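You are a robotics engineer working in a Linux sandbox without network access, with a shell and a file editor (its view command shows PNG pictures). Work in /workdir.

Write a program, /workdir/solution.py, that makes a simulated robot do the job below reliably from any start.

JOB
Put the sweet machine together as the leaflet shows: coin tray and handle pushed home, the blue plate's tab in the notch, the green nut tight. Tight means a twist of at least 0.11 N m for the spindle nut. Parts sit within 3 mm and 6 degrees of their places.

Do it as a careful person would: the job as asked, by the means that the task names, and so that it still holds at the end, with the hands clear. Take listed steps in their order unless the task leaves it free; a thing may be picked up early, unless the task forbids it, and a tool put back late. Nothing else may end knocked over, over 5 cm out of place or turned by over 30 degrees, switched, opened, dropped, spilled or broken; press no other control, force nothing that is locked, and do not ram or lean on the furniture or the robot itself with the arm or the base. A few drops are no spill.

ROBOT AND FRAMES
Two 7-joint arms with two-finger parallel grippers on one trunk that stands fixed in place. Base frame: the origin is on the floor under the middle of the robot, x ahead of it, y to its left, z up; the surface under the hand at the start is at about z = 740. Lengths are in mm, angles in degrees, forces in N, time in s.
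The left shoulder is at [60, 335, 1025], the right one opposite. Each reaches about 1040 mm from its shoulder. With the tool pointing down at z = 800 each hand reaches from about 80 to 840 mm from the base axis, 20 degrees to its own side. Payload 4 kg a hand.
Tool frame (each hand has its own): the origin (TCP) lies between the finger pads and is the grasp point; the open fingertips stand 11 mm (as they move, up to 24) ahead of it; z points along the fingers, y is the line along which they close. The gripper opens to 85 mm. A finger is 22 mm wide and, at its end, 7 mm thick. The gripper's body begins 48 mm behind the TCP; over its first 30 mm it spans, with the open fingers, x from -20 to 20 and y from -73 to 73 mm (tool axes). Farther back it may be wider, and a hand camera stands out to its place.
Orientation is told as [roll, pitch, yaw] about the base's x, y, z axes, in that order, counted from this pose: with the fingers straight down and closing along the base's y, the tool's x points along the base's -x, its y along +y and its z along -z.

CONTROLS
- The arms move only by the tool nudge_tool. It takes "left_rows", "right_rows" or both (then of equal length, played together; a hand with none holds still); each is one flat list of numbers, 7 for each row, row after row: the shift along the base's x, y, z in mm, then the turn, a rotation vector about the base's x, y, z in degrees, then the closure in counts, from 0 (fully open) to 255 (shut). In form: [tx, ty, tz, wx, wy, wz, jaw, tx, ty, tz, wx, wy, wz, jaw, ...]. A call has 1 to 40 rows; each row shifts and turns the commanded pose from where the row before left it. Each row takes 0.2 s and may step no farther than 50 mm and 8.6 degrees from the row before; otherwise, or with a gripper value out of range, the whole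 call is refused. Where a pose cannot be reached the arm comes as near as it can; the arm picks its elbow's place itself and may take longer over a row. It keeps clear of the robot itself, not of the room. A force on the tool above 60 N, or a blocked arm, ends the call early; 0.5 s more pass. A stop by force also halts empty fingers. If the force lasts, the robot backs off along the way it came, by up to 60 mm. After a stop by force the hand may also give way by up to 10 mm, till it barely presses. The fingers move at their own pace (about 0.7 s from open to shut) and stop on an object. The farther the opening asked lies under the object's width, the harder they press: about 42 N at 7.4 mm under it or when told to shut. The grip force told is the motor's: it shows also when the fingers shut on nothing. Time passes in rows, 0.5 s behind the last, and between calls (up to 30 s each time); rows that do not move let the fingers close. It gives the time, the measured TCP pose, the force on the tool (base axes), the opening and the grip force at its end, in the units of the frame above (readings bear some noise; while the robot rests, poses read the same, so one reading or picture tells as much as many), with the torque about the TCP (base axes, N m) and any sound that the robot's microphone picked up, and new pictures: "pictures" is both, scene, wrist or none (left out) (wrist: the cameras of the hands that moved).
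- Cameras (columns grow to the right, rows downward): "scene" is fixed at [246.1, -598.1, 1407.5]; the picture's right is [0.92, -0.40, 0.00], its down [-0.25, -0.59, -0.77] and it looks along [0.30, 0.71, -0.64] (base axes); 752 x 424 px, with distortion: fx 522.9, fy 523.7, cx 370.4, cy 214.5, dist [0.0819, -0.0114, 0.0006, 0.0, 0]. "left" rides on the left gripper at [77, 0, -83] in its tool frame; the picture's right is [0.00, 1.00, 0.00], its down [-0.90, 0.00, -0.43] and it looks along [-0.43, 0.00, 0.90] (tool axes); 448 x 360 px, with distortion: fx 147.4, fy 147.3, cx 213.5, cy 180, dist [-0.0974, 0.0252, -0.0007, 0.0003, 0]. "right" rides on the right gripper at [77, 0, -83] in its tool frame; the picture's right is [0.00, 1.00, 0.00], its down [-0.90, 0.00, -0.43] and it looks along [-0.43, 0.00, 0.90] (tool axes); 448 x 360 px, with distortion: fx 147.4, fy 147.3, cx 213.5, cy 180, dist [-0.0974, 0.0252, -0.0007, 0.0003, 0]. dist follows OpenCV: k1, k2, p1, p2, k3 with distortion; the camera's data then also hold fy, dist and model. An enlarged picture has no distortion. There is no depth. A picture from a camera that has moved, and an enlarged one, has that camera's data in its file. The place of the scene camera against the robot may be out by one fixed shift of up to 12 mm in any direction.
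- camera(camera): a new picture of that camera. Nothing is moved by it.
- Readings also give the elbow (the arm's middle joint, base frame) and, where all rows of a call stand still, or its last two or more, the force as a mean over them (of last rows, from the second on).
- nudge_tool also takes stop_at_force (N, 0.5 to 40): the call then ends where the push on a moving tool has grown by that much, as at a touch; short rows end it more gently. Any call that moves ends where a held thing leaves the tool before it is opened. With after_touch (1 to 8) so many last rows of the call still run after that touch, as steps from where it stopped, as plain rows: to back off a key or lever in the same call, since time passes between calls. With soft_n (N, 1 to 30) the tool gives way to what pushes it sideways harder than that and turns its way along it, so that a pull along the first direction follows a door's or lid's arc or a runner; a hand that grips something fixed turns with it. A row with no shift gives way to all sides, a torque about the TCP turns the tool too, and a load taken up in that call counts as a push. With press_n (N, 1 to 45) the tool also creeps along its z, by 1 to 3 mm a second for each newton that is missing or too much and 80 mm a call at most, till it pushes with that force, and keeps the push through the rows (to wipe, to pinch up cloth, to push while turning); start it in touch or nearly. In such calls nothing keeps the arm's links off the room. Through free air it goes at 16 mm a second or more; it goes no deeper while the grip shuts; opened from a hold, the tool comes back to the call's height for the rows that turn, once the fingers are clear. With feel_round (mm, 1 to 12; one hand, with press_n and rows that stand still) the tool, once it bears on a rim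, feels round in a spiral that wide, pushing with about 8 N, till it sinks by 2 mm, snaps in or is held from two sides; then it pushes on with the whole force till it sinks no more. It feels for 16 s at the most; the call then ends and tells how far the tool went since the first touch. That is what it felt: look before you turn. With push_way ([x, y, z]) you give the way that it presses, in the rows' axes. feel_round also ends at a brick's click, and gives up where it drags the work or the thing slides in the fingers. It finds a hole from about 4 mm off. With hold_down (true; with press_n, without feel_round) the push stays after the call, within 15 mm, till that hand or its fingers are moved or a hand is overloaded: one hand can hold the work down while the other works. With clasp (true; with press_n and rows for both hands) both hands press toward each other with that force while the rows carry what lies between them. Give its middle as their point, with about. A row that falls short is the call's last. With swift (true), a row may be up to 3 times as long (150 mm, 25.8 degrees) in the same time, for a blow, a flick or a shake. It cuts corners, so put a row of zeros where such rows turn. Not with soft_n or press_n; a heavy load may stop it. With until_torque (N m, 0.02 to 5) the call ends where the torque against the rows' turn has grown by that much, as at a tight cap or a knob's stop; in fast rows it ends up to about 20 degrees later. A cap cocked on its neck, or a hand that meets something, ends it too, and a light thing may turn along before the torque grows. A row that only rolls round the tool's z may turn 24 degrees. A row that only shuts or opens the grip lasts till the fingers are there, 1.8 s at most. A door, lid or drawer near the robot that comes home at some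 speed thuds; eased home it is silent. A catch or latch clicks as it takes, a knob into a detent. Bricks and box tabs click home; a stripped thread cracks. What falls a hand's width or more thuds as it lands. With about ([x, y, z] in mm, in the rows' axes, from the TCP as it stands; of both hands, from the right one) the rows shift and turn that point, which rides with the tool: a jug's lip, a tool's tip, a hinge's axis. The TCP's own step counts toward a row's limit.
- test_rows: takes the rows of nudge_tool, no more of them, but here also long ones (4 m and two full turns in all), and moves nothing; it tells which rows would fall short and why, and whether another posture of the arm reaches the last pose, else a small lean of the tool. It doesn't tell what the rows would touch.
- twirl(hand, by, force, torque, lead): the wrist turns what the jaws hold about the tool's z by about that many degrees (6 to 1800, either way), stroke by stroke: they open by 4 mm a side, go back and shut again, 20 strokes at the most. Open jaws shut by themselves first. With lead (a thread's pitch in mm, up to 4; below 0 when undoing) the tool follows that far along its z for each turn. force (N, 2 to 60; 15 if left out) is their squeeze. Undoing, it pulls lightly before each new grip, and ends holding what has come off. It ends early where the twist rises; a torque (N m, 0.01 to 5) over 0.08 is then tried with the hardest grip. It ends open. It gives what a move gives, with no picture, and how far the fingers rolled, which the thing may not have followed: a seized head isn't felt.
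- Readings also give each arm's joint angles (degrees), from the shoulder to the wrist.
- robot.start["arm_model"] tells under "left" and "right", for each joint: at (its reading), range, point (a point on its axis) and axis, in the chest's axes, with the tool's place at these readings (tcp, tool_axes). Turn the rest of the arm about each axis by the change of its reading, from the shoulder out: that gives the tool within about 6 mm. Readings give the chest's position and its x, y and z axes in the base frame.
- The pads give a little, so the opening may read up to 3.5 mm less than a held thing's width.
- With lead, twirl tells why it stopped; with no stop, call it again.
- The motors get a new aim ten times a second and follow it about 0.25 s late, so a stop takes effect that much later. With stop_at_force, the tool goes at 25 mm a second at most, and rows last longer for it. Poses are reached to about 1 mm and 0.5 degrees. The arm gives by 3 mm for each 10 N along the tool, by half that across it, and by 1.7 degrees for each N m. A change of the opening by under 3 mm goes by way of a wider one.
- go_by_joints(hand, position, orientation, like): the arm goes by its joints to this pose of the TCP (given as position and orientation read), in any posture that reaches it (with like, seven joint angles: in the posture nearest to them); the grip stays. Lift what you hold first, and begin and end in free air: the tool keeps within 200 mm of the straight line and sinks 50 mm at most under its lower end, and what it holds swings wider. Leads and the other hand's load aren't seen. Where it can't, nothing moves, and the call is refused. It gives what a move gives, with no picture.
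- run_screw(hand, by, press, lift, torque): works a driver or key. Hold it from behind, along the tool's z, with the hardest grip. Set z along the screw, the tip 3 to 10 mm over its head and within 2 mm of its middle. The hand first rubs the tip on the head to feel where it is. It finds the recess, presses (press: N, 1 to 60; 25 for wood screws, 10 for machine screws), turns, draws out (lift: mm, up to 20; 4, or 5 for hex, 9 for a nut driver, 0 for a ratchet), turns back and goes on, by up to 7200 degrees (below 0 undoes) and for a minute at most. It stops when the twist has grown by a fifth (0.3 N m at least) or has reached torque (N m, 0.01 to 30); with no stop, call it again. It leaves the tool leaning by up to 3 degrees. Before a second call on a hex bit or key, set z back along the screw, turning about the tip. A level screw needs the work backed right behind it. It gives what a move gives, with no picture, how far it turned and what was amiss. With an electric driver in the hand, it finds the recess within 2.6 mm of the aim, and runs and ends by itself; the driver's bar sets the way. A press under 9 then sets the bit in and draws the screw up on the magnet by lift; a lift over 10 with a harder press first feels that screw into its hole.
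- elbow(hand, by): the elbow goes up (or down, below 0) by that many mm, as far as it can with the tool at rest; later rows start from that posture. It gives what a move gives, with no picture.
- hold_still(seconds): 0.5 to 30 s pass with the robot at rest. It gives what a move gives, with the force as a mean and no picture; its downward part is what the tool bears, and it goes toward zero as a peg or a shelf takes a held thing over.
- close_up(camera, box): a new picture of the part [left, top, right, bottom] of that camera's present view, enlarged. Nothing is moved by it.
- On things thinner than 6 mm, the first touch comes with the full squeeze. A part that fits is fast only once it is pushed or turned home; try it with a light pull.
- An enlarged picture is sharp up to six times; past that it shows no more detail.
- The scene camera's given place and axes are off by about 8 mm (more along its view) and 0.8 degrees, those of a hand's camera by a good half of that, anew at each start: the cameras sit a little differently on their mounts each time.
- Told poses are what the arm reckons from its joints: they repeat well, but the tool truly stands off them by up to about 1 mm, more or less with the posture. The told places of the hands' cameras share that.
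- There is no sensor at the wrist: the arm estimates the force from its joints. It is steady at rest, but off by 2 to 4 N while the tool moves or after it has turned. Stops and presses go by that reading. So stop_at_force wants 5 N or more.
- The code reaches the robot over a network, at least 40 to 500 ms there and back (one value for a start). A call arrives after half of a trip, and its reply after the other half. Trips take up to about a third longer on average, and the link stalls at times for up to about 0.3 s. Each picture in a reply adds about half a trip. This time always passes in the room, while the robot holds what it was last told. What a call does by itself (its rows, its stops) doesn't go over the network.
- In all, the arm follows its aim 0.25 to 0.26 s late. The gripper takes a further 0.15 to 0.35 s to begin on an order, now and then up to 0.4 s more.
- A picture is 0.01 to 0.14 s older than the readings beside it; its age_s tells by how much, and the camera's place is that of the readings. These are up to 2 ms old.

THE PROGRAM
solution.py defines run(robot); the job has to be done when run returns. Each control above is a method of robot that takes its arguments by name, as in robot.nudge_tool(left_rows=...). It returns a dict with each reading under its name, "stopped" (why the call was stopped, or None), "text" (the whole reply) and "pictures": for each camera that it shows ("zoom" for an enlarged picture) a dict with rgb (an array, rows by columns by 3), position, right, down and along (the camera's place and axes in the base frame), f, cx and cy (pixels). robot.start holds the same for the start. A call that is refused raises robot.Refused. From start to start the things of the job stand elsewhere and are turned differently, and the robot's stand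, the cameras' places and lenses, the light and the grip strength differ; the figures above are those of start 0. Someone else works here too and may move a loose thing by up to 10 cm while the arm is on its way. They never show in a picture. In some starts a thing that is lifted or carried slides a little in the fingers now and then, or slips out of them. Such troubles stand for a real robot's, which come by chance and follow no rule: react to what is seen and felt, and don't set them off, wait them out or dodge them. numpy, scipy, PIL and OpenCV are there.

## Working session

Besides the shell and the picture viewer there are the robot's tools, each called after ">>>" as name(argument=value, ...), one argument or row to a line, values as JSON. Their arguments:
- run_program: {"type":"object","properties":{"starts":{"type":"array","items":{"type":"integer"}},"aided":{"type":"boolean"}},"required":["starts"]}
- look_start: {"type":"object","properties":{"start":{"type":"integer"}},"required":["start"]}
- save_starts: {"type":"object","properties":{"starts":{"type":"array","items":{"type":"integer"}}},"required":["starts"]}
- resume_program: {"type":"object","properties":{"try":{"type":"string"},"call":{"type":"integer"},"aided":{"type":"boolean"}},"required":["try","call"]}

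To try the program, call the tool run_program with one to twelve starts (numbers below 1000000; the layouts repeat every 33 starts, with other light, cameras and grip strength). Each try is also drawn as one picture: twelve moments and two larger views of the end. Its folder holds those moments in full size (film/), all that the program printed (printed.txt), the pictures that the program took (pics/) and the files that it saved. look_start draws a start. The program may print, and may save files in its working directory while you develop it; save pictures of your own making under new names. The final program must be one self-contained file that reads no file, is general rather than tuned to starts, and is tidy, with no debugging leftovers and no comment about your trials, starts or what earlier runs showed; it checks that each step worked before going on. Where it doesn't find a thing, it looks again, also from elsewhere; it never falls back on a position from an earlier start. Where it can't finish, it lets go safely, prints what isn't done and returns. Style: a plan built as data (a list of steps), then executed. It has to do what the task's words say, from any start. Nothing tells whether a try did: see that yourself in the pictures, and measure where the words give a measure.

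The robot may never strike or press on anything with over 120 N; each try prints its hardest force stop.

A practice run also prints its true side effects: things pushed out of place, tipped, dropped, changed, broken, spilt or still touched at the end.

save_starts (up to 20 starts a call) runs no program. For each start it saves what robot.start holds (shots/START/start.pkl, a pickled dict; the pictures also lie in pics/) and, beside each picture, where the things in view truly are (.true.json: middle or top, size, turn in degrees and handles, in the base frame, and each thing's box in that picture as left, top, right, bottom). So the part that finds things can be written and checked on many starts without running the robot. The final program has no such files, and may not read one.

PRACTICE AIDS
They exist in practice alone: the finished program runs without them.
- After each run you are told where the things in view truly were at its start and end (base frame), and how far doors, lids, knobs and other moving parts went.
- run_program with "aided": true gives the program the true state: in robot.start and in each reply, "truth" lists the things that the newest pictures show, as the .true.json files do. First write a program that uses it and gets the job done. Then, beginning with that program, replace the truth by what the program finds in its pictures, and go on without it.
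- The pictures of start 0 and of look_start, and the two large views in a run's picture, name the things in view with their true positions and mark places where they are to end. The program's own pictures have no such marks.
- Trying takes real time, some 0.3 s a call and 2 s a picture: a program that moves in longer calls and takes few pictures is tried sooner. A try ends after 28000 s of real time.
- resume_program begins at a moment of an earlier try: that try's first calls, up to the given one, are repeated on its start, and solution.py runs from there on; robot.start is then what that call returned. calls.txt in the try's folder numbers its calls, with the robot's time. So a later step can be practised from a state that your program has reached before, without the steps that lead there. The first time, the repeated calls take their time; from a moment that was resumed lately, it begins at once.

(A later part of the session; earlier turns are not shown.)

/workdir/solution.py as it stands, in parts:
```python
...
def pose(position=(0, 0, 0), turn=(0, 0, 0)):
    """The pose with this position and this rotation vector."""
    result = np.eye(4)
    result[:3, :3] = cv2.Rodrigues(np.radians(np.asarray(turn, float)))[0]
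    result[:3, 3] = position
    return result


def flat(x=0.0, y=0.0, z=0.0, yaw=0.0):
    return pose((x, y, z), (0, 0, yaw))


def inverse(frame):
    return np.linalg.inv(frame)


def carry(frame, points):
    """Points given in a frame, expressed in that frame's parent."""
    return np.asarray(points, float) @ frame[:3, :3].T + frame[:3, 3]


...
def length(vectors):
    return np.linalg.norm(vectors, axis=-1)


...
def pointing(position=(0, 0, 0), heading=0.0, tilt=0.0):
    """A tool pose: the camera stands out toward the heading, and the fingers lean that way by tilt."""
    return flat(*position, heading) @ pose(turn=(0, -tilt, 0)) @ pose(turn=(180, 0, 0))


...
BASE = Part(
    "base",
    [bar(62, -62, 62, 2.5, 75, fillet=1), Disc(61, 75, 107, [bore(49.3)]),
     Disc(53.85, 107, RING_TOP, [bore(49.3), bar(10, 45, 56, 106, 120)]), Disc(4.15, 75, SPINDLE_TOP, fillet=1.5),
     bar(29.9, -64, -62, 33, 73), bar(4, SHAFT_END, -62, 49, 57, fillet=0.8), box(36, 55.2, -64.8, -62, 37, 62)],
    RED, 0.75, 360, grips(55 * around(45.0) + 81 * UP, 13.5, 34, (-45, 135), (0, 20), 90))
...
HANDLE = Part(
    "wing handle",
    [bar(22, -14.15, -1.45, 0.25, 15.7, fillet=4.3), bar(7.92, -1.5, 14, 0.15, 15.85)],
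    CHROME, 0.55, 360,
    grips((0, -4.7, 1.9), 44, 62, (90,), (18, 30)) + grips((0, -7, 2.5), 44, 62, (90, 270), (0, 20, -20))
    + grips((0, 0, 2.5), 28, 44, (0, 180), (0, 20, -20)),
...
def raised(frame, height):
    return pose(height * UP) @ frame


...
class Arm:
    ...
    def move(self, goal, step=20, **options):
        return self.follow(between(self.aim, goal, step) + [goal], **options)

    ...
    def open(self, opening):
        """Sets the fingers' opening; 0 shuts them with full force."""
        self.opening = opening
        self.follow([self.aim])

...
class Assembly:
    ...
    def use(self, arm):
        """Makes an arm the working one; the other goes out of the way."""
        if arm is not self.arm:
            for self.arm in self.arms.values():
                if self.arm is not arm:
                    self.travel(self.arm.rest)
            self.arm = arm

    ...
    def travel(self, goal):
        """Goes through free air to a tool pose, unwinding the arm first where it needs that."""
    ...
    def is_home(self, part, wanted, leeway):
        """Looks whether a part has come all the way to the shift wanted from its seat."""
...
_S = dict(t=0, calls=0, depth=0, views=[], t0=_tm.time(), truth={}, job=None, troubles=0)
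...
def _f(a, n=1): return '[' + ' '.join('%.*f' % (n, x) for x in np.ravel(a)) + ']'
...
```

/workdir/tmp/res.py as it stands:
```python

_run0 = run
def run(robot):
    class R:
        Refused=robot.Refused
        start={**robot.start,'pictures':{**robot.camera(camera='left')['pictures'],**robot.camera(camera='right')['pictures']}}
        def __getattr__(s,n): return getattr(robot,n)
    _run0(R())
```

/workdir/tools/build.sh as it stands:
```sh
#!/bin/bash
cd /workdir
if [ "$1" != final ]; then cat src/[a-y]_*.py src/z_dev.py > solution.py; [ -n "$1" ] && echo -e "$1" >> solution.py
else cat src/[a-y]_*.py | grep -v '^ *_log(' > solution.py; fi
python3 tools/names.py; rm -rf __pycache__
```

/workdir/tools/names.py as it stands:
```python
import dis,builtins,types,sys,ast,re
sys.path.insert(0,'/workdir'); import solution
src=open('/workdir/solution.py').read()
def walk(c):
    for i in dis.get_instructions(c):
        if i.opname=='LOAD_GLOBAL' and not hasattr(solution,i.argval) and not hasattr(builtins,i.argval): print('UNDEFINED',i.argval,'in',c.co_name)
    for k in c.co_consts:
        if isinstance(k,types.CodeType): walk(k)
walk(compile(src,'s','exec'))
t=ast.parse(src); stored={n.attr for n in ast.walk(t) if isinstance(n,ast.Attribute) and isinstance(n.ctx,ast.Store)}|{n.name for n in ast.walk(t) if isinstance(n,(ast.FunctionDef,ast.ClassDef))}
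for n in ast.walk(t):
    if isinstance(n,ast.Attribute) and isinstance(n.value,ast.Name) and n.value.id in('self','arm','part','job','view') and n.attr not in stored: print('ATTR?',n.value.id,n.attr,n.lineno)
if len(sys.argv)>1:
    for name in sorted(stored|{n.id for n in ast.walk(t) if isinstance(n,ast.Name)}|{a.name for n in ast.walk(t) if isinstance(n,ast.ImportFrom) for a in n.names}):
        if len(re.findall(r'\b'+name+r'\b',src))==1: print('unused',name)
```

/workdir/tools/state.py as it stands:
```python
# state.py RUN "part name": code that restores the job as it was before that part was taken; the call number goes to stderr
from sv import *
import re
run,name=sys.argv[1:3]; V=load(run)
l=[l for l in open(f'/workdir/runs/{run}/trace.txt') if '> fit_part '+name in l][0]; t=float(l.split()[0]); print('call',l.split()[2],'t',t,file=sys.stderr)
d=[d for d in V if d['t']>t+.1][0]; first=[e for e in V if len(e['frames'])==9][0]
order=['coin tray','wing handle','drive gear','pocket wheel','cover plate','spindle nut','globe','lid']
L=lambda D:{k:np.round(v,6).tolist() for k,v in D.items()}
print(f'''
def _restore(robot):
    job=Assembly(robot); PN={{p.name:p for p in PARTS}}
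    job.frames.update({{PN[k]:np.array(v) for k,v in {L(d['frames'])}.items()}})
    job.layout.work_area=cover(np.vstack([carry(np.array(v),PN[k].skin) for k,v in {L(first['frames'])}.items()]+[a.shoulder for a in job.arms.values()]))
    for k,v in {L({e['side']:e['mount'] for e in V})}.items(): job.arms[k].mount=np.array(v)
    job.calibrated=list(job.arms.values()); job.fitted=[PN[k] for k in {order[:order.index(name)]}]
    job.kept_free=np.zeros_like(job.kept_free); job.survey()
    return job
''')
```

```bash
cd /workdir && for f in e6 e8; do echo "== $f"; grep -n "press_n\|hold_down\|stop_at_force\|#" exp/$f.py | cut -c1-170 | head -12; done; for r in 007 008 009 010 011; do echo "== $r"; cut -c1-190 runs/${r}_start0/printed.txt | tail -8; done 2>/dev/null | head -60; grep -ih "sound\|heard\|microph" runs/0*/printed.txt runs/0*/trace.txt | sed 's/.*\(sound\|heard\)/\1/' | cut -c1-100 | sort | uniq -c | sort -rn | head
```

```text
== e6
5:    goh(b,h,[345,20,800],0); b.by(h,[0,0,-45],n=9,stop_at_force=6); b.show(h,'put'); b.grip(h,70); hp=b.pose(h)[0]; b.by(h,[0,0,80],n=3); tr(b,'handle')
11:    b.by(h,d*72,n=14,stop_at_force=8); b.show(h,'in')
13:        b.by(h,[0,0,0],n=5,press_n=8,feel_round=3,push_way=list(d)); b.show(h,'feel'); print(b.last['text'][-500:])
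== e8
9:    b.by('left',[0,0,-20],n=3); b.by('left',[0,0,0],n=5,press_n=30,push_way=[0,0,-1],hold_down=True); b.show('left'); tr(b,'tray','base'); b.zoom('scene',[580,-10,850],
== 007
 t 19.9 [380.2, -449.6, 879.2] [-0.3, 0.0, -8.4] F [-0.4, 2.2, 1.2] T [-0.11, -0.11, 0.04] gap 10.0 0.1 q [-58.2, 27.3, -50.8, 118.8, 29.4, 47.1, 161.4] stop None []
 t 21.1 [380.2, -449.6, 879.2] [-0.3, 0.0, -8.4] F [-0.5, 2.1, 1.0] T [-0.1, -0.13, 0.02] gap 0.0 31.6 q [-58.2, 27.3, -50.8, 118.8, 29.4, 47.1, 161.4] stop None []
 t 25.9 [420.6, -229.8, 1050.2] [-40.0, 0.1, -25.2] F [-1.5, 1.4, -0.6] T [0.04, -0.43, 0.1] gap 0.0 31.5 q [11.0, 38.0, -39.4, 73.6, 34.2, 115.1, 106.2] stop None []
 t 31.8 [421.0, -230.2, 1049.8] [-0.5, -39.8, -114.9] F [-3.3, 3.1, -0.9] T [0.0, -0.58, 0.34] gap 85.2 0.2 q [23.0, 33.5, -15.4, 74.1, 26.0, 109.5, 26.9] stop None []
grip handle t 44.9 [449.0, 27.8, 764.0] [-0.1, 0.1, -115.7] F [-3.2, 4.3, -2.4] T [-0.32, -0.71, 0.0] gap 43.9 41.4 q [33.9, 49.7, -14.4, 88.3, 15.6, 44.0, 9.6] stop None []
 t 46.2 [448.9, 27.2, 774.1] [-0.1, 0.1, -115.8] F [-3.8, 1.9, -4.1] T [0.05, -0.82, -0.09] gap 43.9 41.7 q [33.7, 48.7, -14.7, 88.2, 15.4, 45.1, 9.7] stop None []
 t 47.4 [449.0, 27.7, 834.3] [-0.1, 0.0, -115.7] F [-3.0, 3.6, -1.4] T [-0.32, -0.69, -0.21] gap 43.9 41.8 q [32.9, 43.3, -16.2, 85.7, 13.7, 52.9, 11.0] stop None []
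31.15112829208374
== 008
pull t 99.6 [480.0, 0.5, 777.7] [-0.9, 36.9, 170.8] F [1.2, 1.5, -1.5] T [-0.18, 0.11, -0.17] gap 10.0 42.1 stop None []
pull t 100.8 [477.6, 0.4, 777.5] [-0.9, 36.9, 170.8] F [1.9, 0.9, -0.2] T [-0.1, 0.31, -0.15] gap 10.0 41.8 stop None []
pull t 101.9 [475.8, 1.4, 777.3] [-0.9, 36.9, 170.8] F [1.3, 1.3, -1.6] T [-0.14, 0.04, -0.2] gap 10.0 41.6 stop None []
pull t 103.0 [474.4, 1.6, 778.3] [-0.9, 36.9, 170.7] F [-0.2, 0.3, -1.0] T [-0.01, -0.08, -0.14] gap 10.0 41.9 stop None []
pull t 104.2 [472.0, 1.2, 778.1] [-0.9, 36.9, 170.7] F [1.1, 2.4, -0.7] T [-0.23, 0.05, -0.32] gap 10.0 41.9 stop None []
   TRUE sweet machine base [626.0, -19.0, 813.0] -96.0 0 [740.0, 885.0]
   TRUE coin tray [528.0, -7.0, 762.0] -99.0 2 [747.0, 777.0]
42.57289433479309
== 009
   TRUE coin tray [531.0, -7.0, 760.0] -99.0 1 [746.0, 774.0]
pull t 120.0 [471.9, 1.5, 775.5] [-0.3, 37.9, 172.3] F [0.6, -2.0, -1.1] T [0.14, 0.03, 0.26] gap 10.3 41.8 stop None []
   TRUE sweet machine base [633.0, -18.0, 813.0] -94.0 0 [740.0, 885.0]
   TRUE coin tray [529.0, -7.0, 760.0] -99.0 1 [746.0, 774.0]
pull t 121.2 [470.4, 2.2, 775.5] [-0.3, 37.9, 172.3] F [-0.3, -2.6, -0.5] T [0.24, -0.05, 0.35] gap 10.3 41.4 stop None []
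   TRUE sweet machine base [633.0, -18.0, 813.0] -94.0 0 [740.0, 885.0]
   TRUE coin tray [527.0, -6.0, 760.0] -99.0 1 [746.0, 774.0]
51.50511837005615
== 010
    rel [  -0.21 -143.96    7.9 ]
pull t 70.5 [472.2, 1.0, 775.5] [0.2, 38.0, 172.4] F [-0.5, -1.2, -0.4] T [0.38, 0.02, 0.14] gap 10.3 41.9 stop None []
    rel [ 9.0000e-02 -1.4624e+02  7.8000e+00]
pull t 71.6 [470.1, 1.7, 776.0] [0.2, 38.0, 172.5] F [-0.8, -2.1, -0.5] T [0.47, -0.02, 0.22] gap 10.0 42.4 stop None []
    rel [  -0.32 -148.42    8.3 ]
   TRUE sweet machine base [634.0, -18.0, 813.0] -94.0 0 [740.0, 885.0]
   TRUE coin tray [527.0, -7.0, 761.0] -99.0 1 [747.0, 775.0]
64.45661997795105
== 011
    rel [  0.36 -85.97   6.4 ]
pull t 73.4 [530.5, -6.4, 775.3] [0.2, 38.1, 172.3] F [3.4, -0.6, 0.9] T [0.18, 0.67, 0.11] gap 10.0 41.9 stop None []
    rel [ -0.34 -87.48   7.6 ]
pull t 74.5 [528.2, -6.7, 775.2] [0.2, 38.2, 172.2] F [2.7, 1.3, -2.1] T [-0.24, 0.54, -0.16] gap 10.0 41.6 stop None []
    rel [  0.26 -89.72   7.5 ]
   TRUE sweet machine base [614.0, -18.0, 813.0] -98.0 0 [740.0, 885.0]
   TRUE coin tray [585.0, -14.0, 760.0] -98.0 0 [746.0, 773.0]
46.307342529296875
     47 heard', 'thud')]
      2 heard', 'thud, thud, thud')]
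```

```bash
cd /workdir && cut -c1-260 exp/e11.py | head -24; echo; grep -v "rel \[" runs/011_start0/printed.txt | cut -c1-150 | grep -n "push\|pull\|in t" | head -24; echo; grep -n "handle" exp/e1[0-6].py exp/e[6-9].py | cut -c1-150 | head -12
```

```text
def run(robot):
    b=Bot(robot); t0=time.time()
    h='right'
    B=(617.15,-18.4); by=-97.66
    d=rz(by)@[0,1,0]
    def rel(z=0): return 'rel '+str((rz(-by)@(b.pose(h)[0]-at(B,by,[0,0,z]))).round(1))
    b.grip(h,90); b.by(h,-d*30+[0,0,60],n=4); tr(b,'handle','tray'); goh(b,h,[430,-200,950],0)
    for h,name,p,head,z,seat,h2 in (('left','gear',(385.5,124.4),-30,33.4,75,-30),('left','wheel',(512.4,133.4),-30,35.4,93,-30),('right','plate',(492.2,-197.35),-19.15,28.4,115,-7.66),('right','nut',(426.6,-206.75),-75.85+67.5,27,130,0)):
        b.jaw[h]=120
        if name=='plate': goh(b,'left',[400,300,1100],-30)
        goh(b,h,[*p,950],head); b.go(h,[*p,790]); fine(b,h,[*p,740+z],ht(head)); b.grip(h,255); b.show(h,name); b.by(h,[0,0,10],n=3); b.go(h,[*p,950]); goh(b,h,[*B,950],h2)
        fine(b,h,[*B,740+z+149],ht(h2),3); b.show(h,'over '+rel(z)); tr(b,name); b.zoom(h,[*B,885],45); b.zoom('scene',[*B,870],60)
        b.by(h,[0,0,-10],n=4,still=2); b.show(h,'on '+rel(z))
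        if b.pose(h)[0][2]-740-z>142.5 and name!='nut':
            b.by(h,[0,0,0],n=5,press_n=8,feel_round=4); b.show(h,'feel '+rel(z))
        b.by(h,[0,0,740+z+seat-5-b.pose(h)[0][2]],n=10,stop_at_force=10); b.show(h,'down '+rel(z)); tr(b,name,'base')
        if name=='nut': break
        b.grip(h,160); b.go(h,[*B,950],still=2); tr(b,name); b.zoom(h,[*B,855],60)
    b.zoom('scene',[*B,880],40)
    for i in range(4):
        b.last=robot.twirl(hand=h,by=1800,force=15,torque=0.17,lead=1.25); b.show(h,'twirl '+rel(z)); print(b.last['text'][-420:]); tr(b,'nut','plate','base')
        if b.last['stopped']: break
    b.zoom('scene',[*B,870],50)
    b.save(); print(time.time()-t0)

8:   TRUE coin tray [503.0, -3.0, 761.0] -98.0 1 [748.0, 775.0]
10:in t 40.2 [448.8, 4.5, 774.7] [0.5, 37.9, 172.8] F [0.5, -2.5, 2.8] T [0.36, 0.35, 0.24] gap 10.0 41.7 stop stopped in row 4 (right hand): the force o
12:   TRUE coin tray [506.0, -3.0, 761.0] -98.0 1 [747.0, 774.0]
15:   TRUE coin tray [503.0, -5.0, 762.0] -98.0 0 [749.0, 775.0]
17:in t 45.0 [448.4, 3.5, 775.7] [-0.1, 38.0, 171.9] F [-1.0, 1.1, -1.0] T [-0.21, -0.04, -0.17] gap 10.0 42.1 stop stopped in row 3 (right hand): the fo
19:   TRUE coin tray [506.0, -5.0, 762.0] -98.0 0 [748.0, 775.0]
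22:   TRUE coin tray [503.0, -3.0, 761.0] -98.0 0 [748.0, 774.0]
24:in t 51.1 [476.3, 0.5, 774.8] [-0.2, 38.0, 172.3] F [2.3, -2.7, -2.7] T [0.33, 0.49, 0.11] gap 10.0 42.0 stop None []
26:   TRUE coin tray [533.0, -7.0, 761.0] -98.0 0 [747.0, 774.0]
28:push t 54.9 [517.8, -4.8, 774.6] [-0.1, 38.0, 172.4] F [-3.0, 1.8, 0.8] T [-0.24, -0.23, -0.07] gap 10.0 42.3 stop None []
29:push t 56.0 [520.1, -5.0, 774.6] [-0.1, 38.0, 172.4] F [-1.9, 0.8, 2.6] T [-0.06, 0.05, -0.02] gap 10.0 42.1 stop None []
30:push t 57.2 [522.2, -5.3, 774.4] [-0.1, 38.0, 172.4] F [-2.1, 0.8, 1.5] T [-0.05, -0.05, -0.03] gap 10.0 42.0 stop None []
31:push t 58.3 [524.2, -5.6, 775.1] [-0.1, 38.0, 172.3] F [-1.9, 0.6, 0.4] T [-0.06, -0.16, -0.02] gap 10.0 41.7 stop None []
32:push t 59.5 [525.1, -5.8, 774.7] [-0.1, 38.0, 172.5] F [-2.9, 0.5, -0.3] T [-0.04, -0.07, 0.08] gap 10.0 42.2 stop None []
33:push t 60.6 [525.2, -5.6, 774.6] [0.0, 37.8, 172.4] F [-8.2, -0.7, 1.2] T [0.07, -0.11, 0.19] gap 10.0 41.6 stop None []
34:push t 61.7 [525.2, -5.4, 774.5] [0.1, 37.8, 172.5] F [-11.8, -0.3, 2.4] T [0.05, -0.11, 0.11] gap 10.0 41.9 stop None []
35:push t 62.9 [526.5, -5.0, 774.1] [0.1, 37.7, 172.3] F [-14.3, 1.7, 1.1] T [-0.16, -0.31, -0.1] gap 10.0 41.2 stop None []
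36:push t 64.0 [530.0, -5.7, 773.8] [0.1, 37.8, 172.3] F [-10.1, 3.3, -0.4] T [-0.15, -0.18, -0.12] gap 10.0 41.7 stop None []
37:push t 65.2 [530.0, -5.7, 773.8] [0.3, 37.8, 172.4] F [-14.6, 2.3, 0.7] T [-0.22, -0.29, -0.14] gap 10.0 41.4 stop None []
38:push t 66.3 [531.6, -5.5, 774.1] [0.2, 37.7, 172.4] F [-15.5, 0.7, 0.6] T [-0.11, -0.36, -0.05] gap 10.0 41.7 stop None []
39:push t 67.5 [534.3, -5.6, 774.0] [0.2, 37.8, 172.5] F [-13.7, 1.5, -0.8] T [-0.1, -0.45, 0.03] gap 10.0 42.7 stop None []
41:   TRUE coin tray [592.0, -13.0, 760.0] -98.0 0 [747.0, 773.0]
42:pull t 68.8 [534.3, -5.6, 774.0] [0.2, 37.8, 172.4] F [-10.4, 1.9, -1.8] T [-0.09, -0.45, 0.04] gap 10.0 41.9 stop None []
43:pull t 70.0 [534.2, -5.7, 774.0] [0.1, 37.9, 172.4] F [-6.1, 2.7, -2.4] T [-0.03, -0.36, 0.07] gap 10.0 41.4 stop None []

exp/e10.py:8:    b.by(h,[0,0,0],n=5,press_n=8,feel_round=4,push_way=list(d)); b.show(h,'feel '+rel());  tr(b,'handle','base'); b.zoom(h,at(B,by,[0,-75
exp/e10.py:11:    tr(b,'handle','base'); b.zoom('scene',[550,-10,790],50); b.zoom(h,at(B,by,[0,-75,53]),30)
exp/e10.py:14:    tr(b,'handle','base')
exp/e11.py:7:    b.grip(h,90); b.by(h,-d*30+[0,0,60],n=4); tr(b,'handle','tray'); goh(b,h,[430,-200,950],0)
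exp/e16.py:1:names=['sweet machine base','coin tray','wing handle','drive gear','pocket wheel','cover plate','spindle nut','sweet machine globe','swee
exp/e6.py:5:    goh(b,h,[345,20,800],0); b.by(h,[0,0,-45],n=9,stop_at_force=6); b.show(h,'put'); b.grip(h,70); hp=b.pose(h)[0]; b.by(h,[0,0,80],n=3); 
exp/e7.py:8:    goh(b,h,[330,-150,820],0); b.go(h,[330,-150,765]);  b.grip(h,70); b.by(h,[0,0,80],n=3); b.show(h,'put'); tr(b,'handle'); b.jaw[h]=160
exp/e7.py:15:        fine(b,h,at(B,by,[dx,-62-111,27.7+dz]),ht(by+90,38),3); b.show(h,'front'); rel(); tr(b,'tray','base','handle')
exp/e9.py:13:        fine(b,h,at(B,by,[dx,-80-14-11.5-3,70+dz]),ht(by+90,18),3); b.show(h,'front '+rel()); tr(b,'base','handle'); b.zoom(h,at(B,by,[0,
exp/e9.py:18:    tr(b,'handle','base'); b.zoom('scene',[550,-10,790],50); b.zoom(h,at(B,by,[0,-75,53]),30)
exp/e9.py:21:    tr(b,'handle','base')
```

```bash
cd /workdir && cut -c1-240 exp/e10.py | head -16; for r in 012 013 014; do echo "== $r"; cut -c1-128 runs/${r}_start0/printed.txt | grep "push\|pull\|TRUE.*\(handle\|tray\)" | sed 's/T \[[^]]*\]//' | head -26; done
```

```text
def run(robot):
    b=Bot(robot); t0=time.time()
    h='right'
    B=(617.15,-18.4); by=-97.66
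    d=rz(by)@[0,1,0]
    def rel(): return 'rel '+str((rz(-by)@(b.pose(h)[0]-at(B,by,[0,0,0]))).round(1))
    b.by(h,d*2.5,still=2); b.show(h,rel())
    b.by(h,[0,0,0],n=5,press_n=8,feel_round=4,push_way=list(d)); b.show(h,'feel '+rel());  tr(b,'handle','base'); b.zoom(h,at(B,by,[0,-75,53]),30)
    for i in range(8):
        b.by(h,d*2,still=2); b.show(h,'push '+rel())
    tr(b,'handle','base'); b.zoom('scene',[550,-10,790],50); b.zoom(h,at(B,by,[0,-75,53]),30)
    for i in range(8):
        b.by(h,-d*2,still=2); b.show(h,'pull '+rel())
    tr(b,'handle','base')
    b.save(); print(time.time()-t0)
== 012
   TRUE coin tray [585.0, -14.0, 760.0] -98.0 1 [746.0, 774.0]
push rel [ -0.2 -93.7   5.5] t 85.0 [530.2, -6.5, 773.2] [0.1, 37.8, 172.2] F [-1.2, 2.3, 0.3]  gap 10.0 
push rel [ -0.8 -90.4   6. ] t 86.1 [533.5, -6.4, 773.7] [0.0, 37.8, 172.1] F [-2.5, 2.3, -0.1]  gap 10.0
push rel [ -0.9 -90.1   5.7] t 87.3 [533.8, -6.3, 773.4] [0.1, 37.7, 172.5] F [-6.8, 0.5, 1.6]  gap 10.0 41
push rel [ -0.9 -90.    5.6] t 88.4 [533.9, -6.3, 773.3] [0.1, 37.6, 172.6] F [-11.7, 0.0, 3.7]  gap 10.0 42
push rel [ -1.  -89.9   5.6] t 89.6 [534.0, -6.2, 773.3] [0.2, 37.5, 172.6] F [-17.9, -1.4, 5.0]  gap 10.0 
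push rel [ -1.  -89.8   5.5] t 90.7 [534.1, -6.2, 773.2] [0.3, 37.5, 172.6] F [-24.1, -1.9, 5.7]  gap 10.0
push rel [ -2.  -88.1   5.3] t 91.8 [535.9, -5.5, 773.0] [0.4, 37.2, 172.5] F [-24.8, -1.0, 7.6]  gap 10.0
push rel [ -2.3 -87.4   5.4] t 93.0 [536.7, -5.3, 773.1] [0.2, 37.1, 172.5] F [-27.0, 0.0, 6.6]  gap 10.0 41
push rel [ -2.6 -85.4   5. ] t 94.1 [538.7, -5.2, 772.7] [0.3, 37.0, 172.4] F [-27.7, 0.5, 5.4]  gap 10.0 4
   TRUE coin tray [596.0, -13.0, 759.0] -98.0 0 [745.0, 772.0]
pull rel [ -2.6 -85.4   4.8] t 95.4 [538.7, -5.2, 772.5] [0.2, 37.0, 172.4] F [-24.1, 0.8, 4.6]  gap 10.0 
pull rel [ -2.6 -85.4   4.7] t 96.6 [538.7, -5.2, 772.4] [0.1, 37.1, 172.4] F [-18.1, 1.8, 3.6]  gap 10.0 
pull rel [ -2.6 -85.5   4.7] t 97.7 [538.6, -5.2, 772.4] [0.0, 37.1, 172.3] F [-11.9, 2.5, 2.3]  gap 10.0 4
pull rel [ -2.3 -85.6   4.7] t 98.8 [538.5, -5.5, 772.4] [-0.2, 37.3, 172.2] F [-6.0, 3.4, 1.2]  gap 10.0 4
pull rel [ -1.2 -85.7   5.9] t 100.0 [538.2, -6.6, 773.6] [0.1, 37.9, 172.3] F [-2.5, 1.6, 1.8]  gap 10.0 42
pull rel [ -0.6 -87.2   5.9] t 101.1 [536.7, -7.0, 773.6] [0.0, 38.0, 172.2] F [-1.7, 0.7, 1.8]  gap 10.0 
pull rel [ -0.5 -90.3   5.8] t 102.3 [533.6, -6.7, 773.5] [0.1, 38.0, 172.3] F [-0.5, 0.4, -0.5]  gap 10.
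pull rel [ -0.8 -92.9   6.7] t 103.4 [531.0, -6.0, 774.4] [0.1, 38.1, 172.3] F [-1.9, -0.8, 3.8]  gap 10.0 4
pull rel [ -0.5 -96.2   6.2] t 104.5 [527.7, -5.9, 773.9] [0.1, 38.0, 172.3] F [-1.2, 1.8, 0.7]  gap 10.0
pull rel [ -0.4 -99.4   5.8] t 105.7 [524.5, -5.5, 773.5] [0.1, 38.0, 172.3] F [-2.1, 0.8, 2.0]  gap 10.0 
   TRUE coin tray [582.0, -13.0, 760.0] -98.0 0 [746.0, 773.0]
== 013
   TRUE coin tray [586.0, -13.0, 758.0] -98.0 0 [745.0, 771.0]
   TRUE wing handle [337.0, -151.0, 748.0] -90.0 0 [740.0, 756.0]
push rel [   0.4 -102.2   70. ] t 84.5 [515.8, -5.2, 810.0] [0.2, 29.9, 172.6] F [-3.1, 0.9, 0.1]  gap 0.
push rel [  -0.5 -101.2   70.1] t 85.7 [516.9, -4.4, 810.1] [0.2, 29.8, 172.6] F [-4.9, 2.2, 0.7]  gap 0.0
push rel [  -0.5 -101.2   70.1] t 86.8 [516.9, -4.4, 810.1] [0.2, 29.7, 172.7] F [-7.7, 2.2, 1.4]  gap 0.
push rel [  -0.6 -101.1   70.1] t 88.0 [517.0, -4.3, 810.1] [0.1, 29.6, 172.3] F [-11.6, -0.2, 2.7]  gap 0.
push rel [  -0.9 -100.1   70.4] t 89.1 [518.1, -4.2, 810.4] [0.0, 29.6, 172.4] F [-13.2, 0.4, 2.1]  gap 0.
push rel [ -1.4 -98.3  70.1] t 90.3 [519.9, -3.9, 810.1] [-0.1, 29.5, 172.4] F [-13.3, 1.6, 1.8]  gap 0.0 
push rel [ -2.  -96.3  70.5] t 91.4 [522.0, -3.6, 810.5] [-0.1, 29.5, 172.4] F [-15.4, 2.2, 3.0]  gap 0.0 
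push rel [ -1.7 -93.9  70.3] t 92.5 [524.3, -4.2, 810.3] [-0.2, 29.5, 172.4] F [-13.4, 3.1, 2.5]  gap 0.0 31
push rel [ -1.3 -91.2  69.8] t 93.7 [526.9, -5.0, 809.8] [-0.1, 29.6, 172.4] F [-12.7, 2.3, 2.3]  gap 0.0
push rel [ -1.6 -90.4  70.1] t 94.8 [527.8, -4.8, 810.1] [0.0, 29.5, 172.4] F [-16.7, 2.8, 3.7]  gap 0.0 
   TRUE wing handle [337.0, -151.0, 748.0] -90.0 0 [740.0, 756.0]
pull rel [ -1.6 -90.4  70. ] t 96.2 [527.8, -4.8, 810.0] [-0.1, 29.7, 172.3] F [-13.2, 3.1, 2.7]  gap 0.0
pull rel [ -1.6 -90.5  69.9] t 97.4 [527.7, -4.8, 809.9] [-0.2, 29.9, 172.3] F [-8.1, 3.4, 2.6]  gap 0.0 3
pull rel [ -0.4 -90.2  70.1] t 98.5 [527.8, -6.0, 810.1] [-0.2, 30.0, 172.1] F [-4.9, 2.6, 2.1]  gap 0.0 31
pull rel [ -0.1 -91.4  70.1] t 99.7 [526.6, -6.1, 810.1] [-0.1, 30.1, 172.1] F [-1.4, 1.2, 1.2]  gap 0.0 3
pull rel [  0.6 -94.   70. ] t 100.8 [523.9, -6.5, 810.0] [-0.1, 30.1, 172.1] F [-0.6, 1.0, 2.5]  gap 0.0 3
pull rel [ -0.2 -96.   70. ] t 102.0 [522.0, -5.4, 810.0] [-0.1, 30.1, 172.1] F [-1.0, 0.9, 0.2]  gap 0.0 
pull rel [  0.3 -97.9  70.2] t 103.1 [520.1, -5.6, 810.2] [-0.1, 30.1, 172.1] F [-2.4, 0.7, 0.4]  gap 0.0 
   TRUE wing handle [337.0, -151.0, 748.0] -90.0 0 [740.0, 756.0]
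== 014
   TRUE coin tray [586.0, -13.0, 758.0] -98.0 0 [745.0, 771.0]
   TRUE wing handle [520.0, -5.0, 791.0] -98.0 2 [783.0, 800.0]
   TRUE wing handle [521.0, -6.0, 791.0] -98.0 3 [782.0, 799.0]
   TRUE wing handle [521.0, -4.0, 791.0] -98.0 3 [782.0, 799.0]
   TRUE wing handle [520.0, -5.0, 792.0] -97.0 3 [783.0, 800.0]
   TRUE wing handle [520.0, -5.0, 790.0] -97.0 2 [781.0, 799.0]
push rel [  -0.6 -105.3   68.9] t 104.6 [512.9, -3.8, 808.9] [0.1, 17.7, 172.8] F [-11.1, 1.2, 2.3]  gap 4
push rel [  -0.6 -105.3   68.8] t 105.7 [512.9, -3.8, 808.8] [0.1, 17.5, 172.8] F [-13.3, 2.4, 1.3]  gap 
push rel [  -1.  -104.2   68.6] t 106.9 [514.0, -3.5, 808.6] [0.1, 17.4, 172.9] F [-15.4, 1.8, 2.6]  gap 4
push rel [  -1.7 -102.4   68.2] t 108.0 [515.9, -3.1, 808.2] [0.1, 17.4, 172.9] F [-14.6, 2.6, 2.0]  gap 
push rel [  -1.5 -100.7   67.9] t 109.2 [517.5, -3.5, 807.9] [0.0, 17.4, 172.9] F [-15.6, 1.3, 2.7]  gap 43
push rel [ -1.4 -97.4  67.9] t 110.3 [520.8, -4.0, 807.9] [0.0, 17.4, 172.9] F [-14.4, 1.6, 2.0]  gap 43.9 4
push rel [ -1.4 -95.5  67.9] t 111.5 [522.7, -4.3, 807.9] [0.0, 17.4, 172.9] F [-12.9, 2.3, 1.6]  gap 43.9 
push rel [ -1.5 -93.4  67.8] t 112.6 [524.8, -4.5, 807.8] [0.0, 17.4, 172.9] F [-13.0, 2.4, 2.7]  gap 43.9 
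push rel [ -1.5 -91.7  68. ] t 113.7 [526.5, -4.7, 808.0] [0.0, 17.3, 172.9] F [-13.7, 0.8, 2.2]  gap 43.9 
push rel [ -1.3 -88.9  68.1] t 114.9 [529.2, -5.3, 808.1] [0.0, 17.4, 172.9] F [-11.3, 1.5, 0.8]  gap 43.9 4
   TRUE wing handle [540.0, -7.0, 789.0] -97.0 3 [780.0, 797.0]
pull rel [ -1.2 -88.9  67.9] t 116.3 [529.2, -5.4, 807.9] [0.0, 17.6, 172.8] F [-10.3, 1.5, 1.3]  gap 43.9 
pull rel [ -1. -89.  68.] t 117.5 [529.1, -5.5, 808.0] [0.0, 17.6, 172.8] F [-7.4, 1.2, 0.2]  gap 43.9 41.7
pull rel [  0.1 -89.2  68.1] t 118.6 [528.7, -6.6, 808.1] [0.0, 17.9, 172.7] F [-2.9, 1.4, 1.4]  gap 43.9 4
pull rel [  0.1 -90.1  69.5] t 119.7 [527.8, -6.5, 809.5] [-0.1, 18.0, 172.6] F [-1.2, 0.3, 0.5]  gap 43.9
pull rel [ -0.  -91.3  68.9] t 120.9 [526.7, -6.2, 808.9] [-0.1, 18.0, 172.6] F [-1.2, -0.2, 0.9]  gap 43.9
pull rel [  0.3 -93.3  68.9] t 122.0 [524.6, -6.3, 808.9] [-0.1, 18.0, 172.6] F [-1.2, -0.3, -0.1]  gap 43.
pull rel [ -0.5 -95.7  69.8] t 123.2 [522.4, -5.2, 809.8] [-0.1, 18.0, 172.6] F [-1.0, 1.5, -1.2]  gap 43
   TRUE wing handle [533.0, -7.0, 791.0] -97.0 2 [782.0, 799.0]
```

```bash
cd /workdir && tools/build.sh && (cd tools; python3 state.py 044_start42 "drive gear") >> solution.py
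cat >> solution.py <<'EOF'
def _run(robot):
    job=_restore(robot); L,R=job.arms['left'],job.arms['right']; B=job.frames[BASE]
    def tr(tag):
        r=robot.camera(camera='right'); T={t['name']:t for t in r['truth']}; T={**_S['truth'],**T}
        b,h=T['sweet machine base'],T['wing handle']
        print(tag, _f(carry(inverse(B),R.tool[:3,3])), b['centre'][:2], h['centre'], round(float(length(np.array(b['centre'][:2])-h['centre'][:2])),1))
    job.use(L); L.opening=30; hold=B@pointing((0,0,128),90,0); job.travel(raised(hold,60)); L.move(hold,5); L.open(0); print('gap',L.gap)
    job.arm=R; R.opening=0; P=B@pointing((0,-112,50),90,48)@flat(z=-24); job.travel(raised(P,30)@flat(z=-30)); R.move(P,5); tr('front')
    for i in range(22):
        R.move(pose(2*B[:3,1])@R.aim); r=robot.hold_still(seconds=0.5); F=r['right_ft_force']
        if F[0]<-5: tr('F '+_f(F,0)+str(r.get('heard','')))
        if F[0]<-44: break
    R.move(P,5); tr('back'); L.open(30); L.move(raised(hold,70),5); job.arm=L; job.travel(L.rest); job.arm=R
    print(job.is_home(HANDLE,(0,0,0),1)); tr('end')
EOF
cat tmp/res.py >> solution.py
```

```text
call 239 t 389.3
```

>>> resume_program(
  try="044_start42",
  call=239,
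  aided=true,
)

```text
start 42: the program ran to its end; ended at 501 s after 98 calls; force stops 0; side effects: none; picture: runs/046_start42/film.png
truly, at the start (base frame, mm): sweet machine base middle [621.0, 95.0, 813.0], turned -94.0 degrees; coin tray middle [478.0, 26.0, 753.0], turned -23.0 degrees; wing handle middle [468.0, 127.0, 748.0], turned 56.0 degrees; drive gear middle [344.0, 298.0, 749.0], turned 46.0 degrees; pocket wheel middle [493.0, 251.0, 751.0], turned -55.0 degrees; cover plate middle [496.0, -96.0, 747.0], turned 92.0 degrees; sweet machine globe middle [665.0, 243.0, 790.0], turned 88.0 degrees; sweet machine lid middle [648.0, -80.0, 761.0], turned -139.0 degrees; spindle nut middle [377.0, 51.0, 748.0], turned 79.0 degrees; square post middle [540.0, 380.0, 841.0], turned -90.0 degrees; square post middle [620.0, 380.0, 841.0], turned -90.0 degrees; brass thumb nut middle [435.0, 350.0, 748.0], turned 90.0 degrees; small soy sauce bottle middle [585.0, -260.0, 801.0], turned 3.0 degrees; post block middle [580.0, 380.0, 754.0], turned -90.0 degrees; brass thumb nut middle [400.0, 410.0, 748.0], turned 90.0 degrees; small fish sauce bottle middle [660.0, -260.0, 801.0], turned 10.0 degrees
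truly, at the end (base frame, mm): sweet machine base middle [634.0, 94.0, 813.0], turned -99.0 degrees; coin tray middle [610.0, 97.0, 758.0], turned -99.0 degrees; wing handle middle [564.0, 105.0, 792.0], turned -96.0 degrees; drive gear middle [344.0, 298.0, 749.0], turned 46.0 degrees; pocket wheel middle [493.0, 251.0, 751.0], turned -55.0 degrees; cover plate middle [496.0, -96.0, 747.0], turned 92.0 degrees; sweet machine globe middle [665.0, 243.0, 790.0], turned 88.0 degrees; sweet machine lid middle [648.0, -80.0, 761.0], turned -139.0 degrees; spindle nut middle [377.0, 51.0, 748.0], turned 79.0 degrees; square post middle [540.0, 380.0, 841.0], turned -90.0 degrees; peg hook middle [467.0, 551.0, 769.0], turned -90.0 degrees; square post middle [620.0, 380.0, 841.0], turned -90.0 degrees; brass thumb nut middle [435.0, 350.0, 748.0], turned 90.0 degrees; peg hook middle [467.0, 617.0, 769.0], turned -90.0 degrees; brass thumb nut middle [400.0, 410.0, 748.0], turned 90.0 degrees; post block middle [580.0, 380.0, 754.0], turned -90.0 degrees
gap 8.9
front [0.1 -130.3 65.5] [621.0, 95.0] [550.0, 101.0, 792.0] 71.3
F [-7 -0 2] [0.2 -118.0 65.4] [621.0, 95.0] [551.0, 101.0, 793.0] 70.3
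F [-10 -0 3] [0.2 -117.9 65.4] [621.0, 95.0] [551.0, 101.0, 793.0] 70.3
F [-12 -1 3] [0.2 -117.9 65.4] [621.0, 95.0] [551.0, 101.0, 793.0] 70.3
F [-13 -1 4] [-0.7 -116.8 65.5] [622.0, 95.0] [552.0, 102.0, 793.0] 70.3
F [-16 -1 4] [-1.2 -116.1 65.6] [623.0, 95.0] [553.0, 102.0, 793.0] 70.3
F [-17 -0 4] [-2.2 -115.1 65.3] [624.0, 95.0] [554.0, 103.0, 793.0] 70.5
F [-21 -1 5] [-2.2 -115.0 65.3] [624.0, 95.0] [554.0, 103.0, 793.0] 70.5
F [-22 -1 6] [-3.1 -114.0 65.2] [625.0, 95.0] [555.0, 103.0, 793.0] 70.5
F [-23 -1 7] [-3.3 -113.1 65.5] [626.0, 95.0] [556.0, 104.0, 793.0] 70.6
F [-24 -1 7] [-3.7 -112.0 65.4] [626.0, 95.0] [557.0, 104.0, 793.0] 69.6
F [-26 0 5] [-4.2 -110.7 65.4] [628.0, 95.0] [558.0, 104.0, 793.0] 70.6
F [-27 1 5] [-4.7 -110.0 65.5] [628.0, 95.0] [559.0, 104.0, 793.0] 69.6
F [-29 -0 6] [-5.3 -108.6 65.3] [630.0, 95.0] [560.0, 105.0, 793.0] 70.7
F [-28 1 6] [-6.1 -106.1 65.2] [632.0, 95.0] [563.0, 106.0, 793.0] 69.9
F [-26 3 6] [-6.4 -104.1 65.4] [634.0, 94.0] [565.0, 106.0, 793.0] 70.0
back [5.4 -115.1 65.5] [634.0, 95.0] [564.0, 105.0, 792.0] 70.7
False
end [0.1 -169.9 105.8] [634.0, 94.0] [564.0, 105.0, 792.0] 70.9
t 499.7 real 148 views 12
```

```bash
cd /workdir && tools/build.sh && cat src/c_vision.py && sed -n 1,40p src/a_geom.py
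```

```text
# ---------------------------------------------------------------- seeing

Sighting = namedtuple("Sighting", "score frame")
NOTHING = Sighting(0.0, None)
SURE = 0.72

# How far a pose may be from its guess: along x, y, z and about x, y, z.
ON_TABLE = (20, 20, 0.3, 0.02, 0.02, 20)
UPRIGHT = (20, 20, 6, 0.02, 0.02, 20)
ON_SPINDLE = (0.15, 0.15, 5, 2, 2, 20)
ON_RIM = (1, 1, 5, 2, 2, 20)
IN_FRONT = (0.5, 5, 0.1, 1, 0.1, 0.5)
HELD_LEVEL = (3, 0.5, 0.02, 0.02, 0.02, 1)
HELD_TIPPED = (3, 0.5, 0.02, 0.02, 5, 1)
HELD_ANYHOW = (3, 0.5, 3, 0.7, 5, 8)
MOUNT_PLAY = (5, 5, 8, 0.6, 0.6, 0.6)


class View:
    """An undistorted picture, its camera's pose, and the (shape, pose) pairs that hide things in it."""

    def __init__(self, picture, mount, screens=()):
        self.image = cv2.GaussianBlur(picture["rgb"].astype(np.float32), (0, 0), 0.8)
        self.focal, self.centre = picture["f"], np.array([picture["cx"], picture["cy"]]) - 0.5
        self.camera = camera_pose(picture) @ mount
        self.screens = list(screens)

    def pixels(self, points):
        local = carry(inverse(self.camera), points)
        return local[..., :2] / np.maximum(local[..., 2:], 1) * self.focal + self.centre

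    def scale(self, points):
        """Pixels per mm near these points."""
        return self.focal / max(np.mean(carry(inverse(self.camera), points)[..., 2]), 1)

    def on_level(self, pixels, height):
        rays = (pixels - self.centre) / self.focal @ self.camera[:3, :2].T + self.camera[:3, 2]
        return self.camera[:3, 3] + rays * (height - self.camera[2, 3]) / rays[..., 2:]

    def within(self, pixels):
        return np.all((pixels > 3) & (pixels < np.array(self.image.shape[1::-1]) - 4), -1)

    def shows(self, points):
        shown = self.within(self.pixels(points))
        for shape, frame in self.screens:
            back = inverse(frame)
            shown &= ~hidden_by(shape, carry(back, points), carry(back, self.camera[:3, 3]))
        return shown

    def edges(self, part, frame, pitch=1.3, coarse=False):
        """Points on a part's edges in sight, their pixels and the unit vectors across them."""
        eye = carry(inverse(frame), self.camera[:3, 3])
        points, along = visible_edges(part.bulk if coarse else part.shape, eye, pitch, part.opaque)
        points, ahead = carry(frame, points), carry(frame, points + 0.1 * along)
        shown = self.shows(points)
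        pixels = self.pixels(points[shown])
        return points[shown], pixels, unit(self.pixels(ahead[shown]) - pixels)[:, ::-1] * (1, -1)

    def nearest_edges(self, pixels, across, reach):
        """How far across each pixel the likeliest edge lies, and how distinct it is (0 to 1)."""
        steps = np.arange(-int(reach) - 3, int(reach) + 4)
        lines = pixels[:, None] + steps[:, None] * across[:, None]
        along = across[:, None, ::-1] * (1, -1)
        profile = np.mean([sample(self.image, lines + side * along) for side in (-1.5, 0, 1.5)], 0)
        slope = length(profile[:, 2:] - profile[:, :-2]) / 2
        before, here, after = slope[:, :-2], slope[:, 1:-1], slope[:, 2:]
        peaks = (here > before) & (here >= after) & (here > 2.5)
        peaks &= here > 0.3 * cv2.dilate(slope, np.ones((1, 9)))[:, 1:-1]
        offsets = np.where(peaks, steps[2:-2] + 0.5 * (before - after) / np.minimum(before - 2 * here + after, -1e-6), 0)
        best = np.arange(len(pixels)), np.argmax(peaks * here / (here + 10) * np.exp(-(offsets / reach) ** 2), 1)
        return offsets[best], (peaks * here / (here + 6))[best]

    def edge_field(self, shrink):
        """For each pixel of a shrunk copy, a complex number: an edge's distinctness and twice its angle."""
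        image = np.sqrt(cv2.resize(self.image, None, fx=shrink, fy=shrink, interpolation=cv2.INTER_AREA))
        field = np.sum((cv2.Sobel(image, -1, 1, 0) + 1j * cv2.Sobel(image, -1, 0, 1)) ** 2, -1)
        return field / (np.abs(field) + 6)


def camera_pose(picture):
    axes = Rotation.from_matrix(np.transpose([picture["right"], picture["down"], picture["along"]]))
    return pose(picture["position"], axes.as_rotvec(degrees=True))


def sample(image, pixels):
    return cv2.remap(image, pixels.astype(np.float32), None, cv2.INTER_LINEAR, borderMode=cv2.BORDER_REPLICATE)


def shifted(pivot, change):
    """The motion that shifts and turns a pivot frame by six numbers in its own axes."""
    return pivot @ pose(change[:3], change[3:6]) @ inverse(pivot)


def alignment(field, pixels, across):
    """For each pixel, from -1 to 1, how nearly an edge field runs as expected there."""
    found = sample(np.dstack([field.real, field.imag]), pixels[None])[0] @ (1, 1j)
    return (found * (across @ (1, -1j)) ** 2).real


def agreement(view, part, frame):
    """How well the picture bears out a part's edges, in place and in direction; about 1 where it is right."""
    points, pixels, across = view.edges(part, frame)
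    if len(points) < 30:
        return 0.0
    tolerance, shrink = max(0.8, 0.5 * view.scale(points)), min(1.0, 1 / view.scale(points))
    offsets, weights = view.nearest_edges(pixels, across, tolerance)
    in_place = (weights > 0) & (np.abs(offsets) < tolerance)
    in_direction = alignment(view.edge_field(shrink), (pixels + 0.5) * shrink - 0.5, across)
    return float(np.mean(in_place + in_direction) / 2 / part.clarity)


def fit(views, part, guess, spread, reaches, pivot=None):
    """Moves a guessed pose onto the pictures' edges, searching ever less far (reaches, in mm).

    With twelve numbers in spread, the last six let the camera move on its mount.
    Gives the pose and all the numbers' changes.
    """
    pivot = pose(guess[:3, 3]) if pivot is None else pivot
    stiffness = 1 / np.square(spread, dtype=float)
    change = np.zeros(len(spread))

    def placed(view, numbers):
        frame = shifted(pivot, numbers) @ guess
        return inverse(shifted(view.camera, numbers[6:])) @ frame if len(numbers) > 6 else frame

    for reach in reaches:
        equations = []
        for view in views:
            frame = placed(view, change)
            points, pixels, across = view.edges(part, frame, max(1.3, reach / 1.5))
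            if len(points) < 10:
                return guess, 0 * change
            scale = view.scale(points)
            span = max(1.5, reach * scale)
            offsets, weights = view.nearest_edges(pixels, across, span)
            own = carry(inverse(frame), points)
            slopes = [np.sum((view.pixels(carry(placed(view, change + step), own)) - pixels) * across, 1) / 0.01
                      for step in 0.01 * np.eye(len(change))]
            equations.append((np.transpose(slopes) / span, offsets / span, weights * (span / scale / 0.5) ** 2))
        slopes, offsets, weights = joined(equations)
        step = 0 * change
        for width in (0.6, 0.6, 0.6, 0.3, 0.3, 0.3, 0.3):
            weighted = slopes.T * weights / (1 + ((offsets - slopes @ step) / width) ** 2) ** 2
            step = np.linalg.solve(weighted @ slopes + np.diag(stiffness), weighted @ offsets - stiffness * change)
        change = change + step
    return shifted(pivot, change) @ guess, change


def best_fit(view, part, guesses, spread, pivot=None):
    frames = [fit([view], part, guess, spread, reaches, pivot)[0]
              for guess in guesses for reaches in ((3, 2, 1.3, 0.8, 0.5), (1, 0.7, 0.5))]
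    return max((Sighting(agreement(view, part, frame), frame) for frame in frames),
               key=lambda sighting: sighting.score, default=NOTHING)


def slide(view, part, guesses, reach):
    """Slides each guessed pose level, up to reach, to where its edges match; the best come first."""
    middle = carry(guesses[0], part.middle)
    shrink = min(1.0, 0.8 / view.scale(middle))
    span = int(reach * view.scale(middle) * shrink) + 1
    windows = np.lib.stride_tricks.sliding_window_view(np.pad(view.edge_field(shrink), span), (2 * span + 1,) * 2)
    found = []
    for guess in guesses:
        _, pixels, across = view.edges(part, guess, part.size / 12, coarse=shrink > 0.7)
        if len(pixels) >= 20:
            columns, rows = np.minimum((pixels * shrink).astype(int), np.array(windows.shape[1::-1]) - 1).T
            match = np.tensordot((across @ (1, -1j)) ** 2, windows[rows, columns], 1).real / len(pixels)
            shift = (np.array(cv2.minMaxLoc(np.ascontiguousarray(match))[3]) - span) / shrink
            middle = carry(guess, part.middle)
            found.append(Sighting(match.max(), pose(view.on_level(view.pixels(middle) + shift, middle[2]) - middle) @ guess))
    return sorted(found, key=lambda sighting: -sighting.score)


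def likeliest(view, part, guesses):
    """The few guessed poses whose edges match best where they are."""
    shrink = min(1.0, 0.8 / view.scale(guesses[0][:3, 3]))
    field = view.edge_field(shrink)

    def match(guess):
        _, pixels, across = view.edges(part, guess, part.size / 15)
        return np.sum(alignment(field, (pixels + 0.5) * shrink - 0.5, across)) / (len(pixels) + 20) if len(pixels) else 0

    return sorted(guesses, key=match)[-4:]


def turned(part, frame, swing, about):
    """A pose, turned in small steps up to swing either way about the upright through a point of the part."""
    pivot, swing = pose(carry(frame, about)), min(swing, 180 if 45 < lean_of(frame) < 135 else part.period / 2)
    yaws = np.unique(np.linspace(-swing, swing, max(7, int(swing / 3.7) + 1)))
    return [shifted(pivot, (0, 0, 0, 0, 0, yaw)) @ frame for yaw in yaws]


def recognise(view, part, guess, reach, spread=ON_TABLE, swing=180):
    """Finds a part that is up to reach from a guessed pose and turned from it by up to swing."""
    rough = slide(view, part, turned(part, guess, swing, part.middle), reach)
    guesses = [again.frame for first in rough[:3] for again in slide(view, part, [first.frame], reach / 3)]
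    found = best_fit(view, part, guesses, spread)
    if part is BASE and swing > 45 and found.score:
        quarters = facing_right(view, found.frame)
        return best_fit(view, part, quarters, spread) if len(quarters) == 1 else NOTHING
    return found


def facing_right(view, frame):
    """Of a base pose's four quarter turns, those that best have chrome on the front and none in the notch."""
    quarters = np.array([frame @ flat(yaw=yaw) for yaw in range(0, 360, 90)])
    marks = np.array([(-3, 51.4, RING_TOP + 0.1), (3, 51.4, RING_TOP + 0.1), (-20, -64.1, 55), (20, -64.1, 55)])
    votes = []
    for quarter in quarters:
        points = carry(quarter, marks)
        red, green, _ = sample(view.image, view.pixels(points)[None])[0].T + 8
        facing = unit(carry(inverse(quarter), view.camera[:3, 3]) - marks[2])[1] < -0.2
        chrome = np.where((green > 0.68 * red) & (green < 1.17 * red), 1, -1)
        votes.append((view.shows(points) * chrome) @ (-1, -1, facing, facing))
    return quarters[np.equal(votes, max(votes))]


CELL = 4.0
GRID = np.stack(np.meshgrid(np.arange(220, 940, CELL), np.arange(-520, 520, CELL), [TABLE], indexing="ij"), -1)[:, :, 0]


def colour_map(view, colour, height=0.0):
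    """For each cell of the table, how nearly the picture shows this colour at a height over it."""
    def tones(points):
        pixels = view.pixels(points)
        red, green, blue = np.moveaxis(np.log(sample(view.image, pixels) + 8), -1, 0)
        return np.stack([green, red - green, blue - green], -1), view.within(pixels)

    tone, inside = tones(GRID + height * UP)
    ahead = inside & (np.abs(GRID[..., 0] - 540) < 140) & (np.abs(GRID[..., 1] - 50) < 200)
    if not ahead.any():
        return np.zeros(inside.shape)
    tone = tone - np.median(tone[ahead], 0)
    low, high = np.transpose(colour)
    return inside * np.prod(1 - ramp(np.maximum(low - tone, tone - high), 0, np.array([0.2, 0.07, 0.07])), -1)


def ring_mean(cells, inner, outer):
    """For each cell, the mean over those between two distances from it."""
    steps = CELL * np.arange(-int(outer / CELL), int(outer / CELL) + 1)
    distances = np.hypot(steps, steps[:, None])
    ring = (distances >= inner) & (distances <= outer)
    return cv2.filter2D(cells.astype(float), -1, ring / ring.sum(), borderType=cv2.BORDER_CONSTANT)


def candidates(view, part, rests):
    """Poses at the patches that have the part's colour and about its outline, likeliest first."""
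    likeness = colour_map(view, part.colour, part.middle[2])
    core = (0, 0.8 * part.radius) if part.opaque else (0.7 * part.radius, 1.1 * part.radius)
    ring = 1.1 * part.size, 1.3 * part.size + 10
    patches = ring_mean(likeness, *core) * (1 - ring_mean(likeness, *ring)) ** 2
    patches *= 0.3 + ring_mean(colour_map(view, BARE, part.middle[2]), *ring)
    peaks = (patches == cv2.dilate(patches, np.ones((int(1.5 * part.radius / CELL) | 1,) * 2))) & (patches > 0.03)
    found = []
    for cell in np.argwhere(peaks)[np.argsort(-patches[peaks])[:4 if part.period == 360 else 8]]:
        guesses = [guess for rest in rests for guess in turned(part, pose(GRID[tuple(cell)]) @ rest, 180, part.middle)]
        found += [Sighting(best.score * patches[tuple(cell)] ** 0.3, best.frame)
                  for best in slide(view, part, guesses, 0.7 * part.size)[:1]]
    return sorted(found, key=lambda sighting: -sighting.score)


"""Assembles the sweet machine in the order of its leaflet.

The parts are found by fitting their shapes to the edges in the hand cameras' pictures.
Grasps are chosen by checking reach and clearance. PLAN, at the end, lists the steps.
Lengths are in mm, angles in degrees, forces in N; poses are 4 x 4 matrices.
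"""
from collections import namedtuple
from contextlib import suppress
from functools import lru_cache
from itertools import count, pairwise, product

import cv2
import numpy as np
from scipy.spatial.transform import Rotation

# ---------------------------------------------------------------- poses

UP = np.array([0.0, 0.0, 1.0])


def pose(position=(0, 0, 0), turn=(0, 0, 0)):
    """The pose with this position and this rotation vector."""
    result = np.eye(4)
    result[:3, :3] = cv2.Rodrigues(np.radians(np.asarray(turn, float)))[0]
    result[:3, 3] = position
    return result


def flat(x=0.0, y=0.0, z=0.0, yaw=0.0):
    return pose((x, y, z), (0, 0, yaw))


def inverse(frame):
    return np.linalg.inv(frame)


def carry(frame, points):
    """Points given in a frame, expressed in that frame's parent."""
    return np.asarray(points, float) @ frame[:3, :3].T + frame[:3, 3]
```

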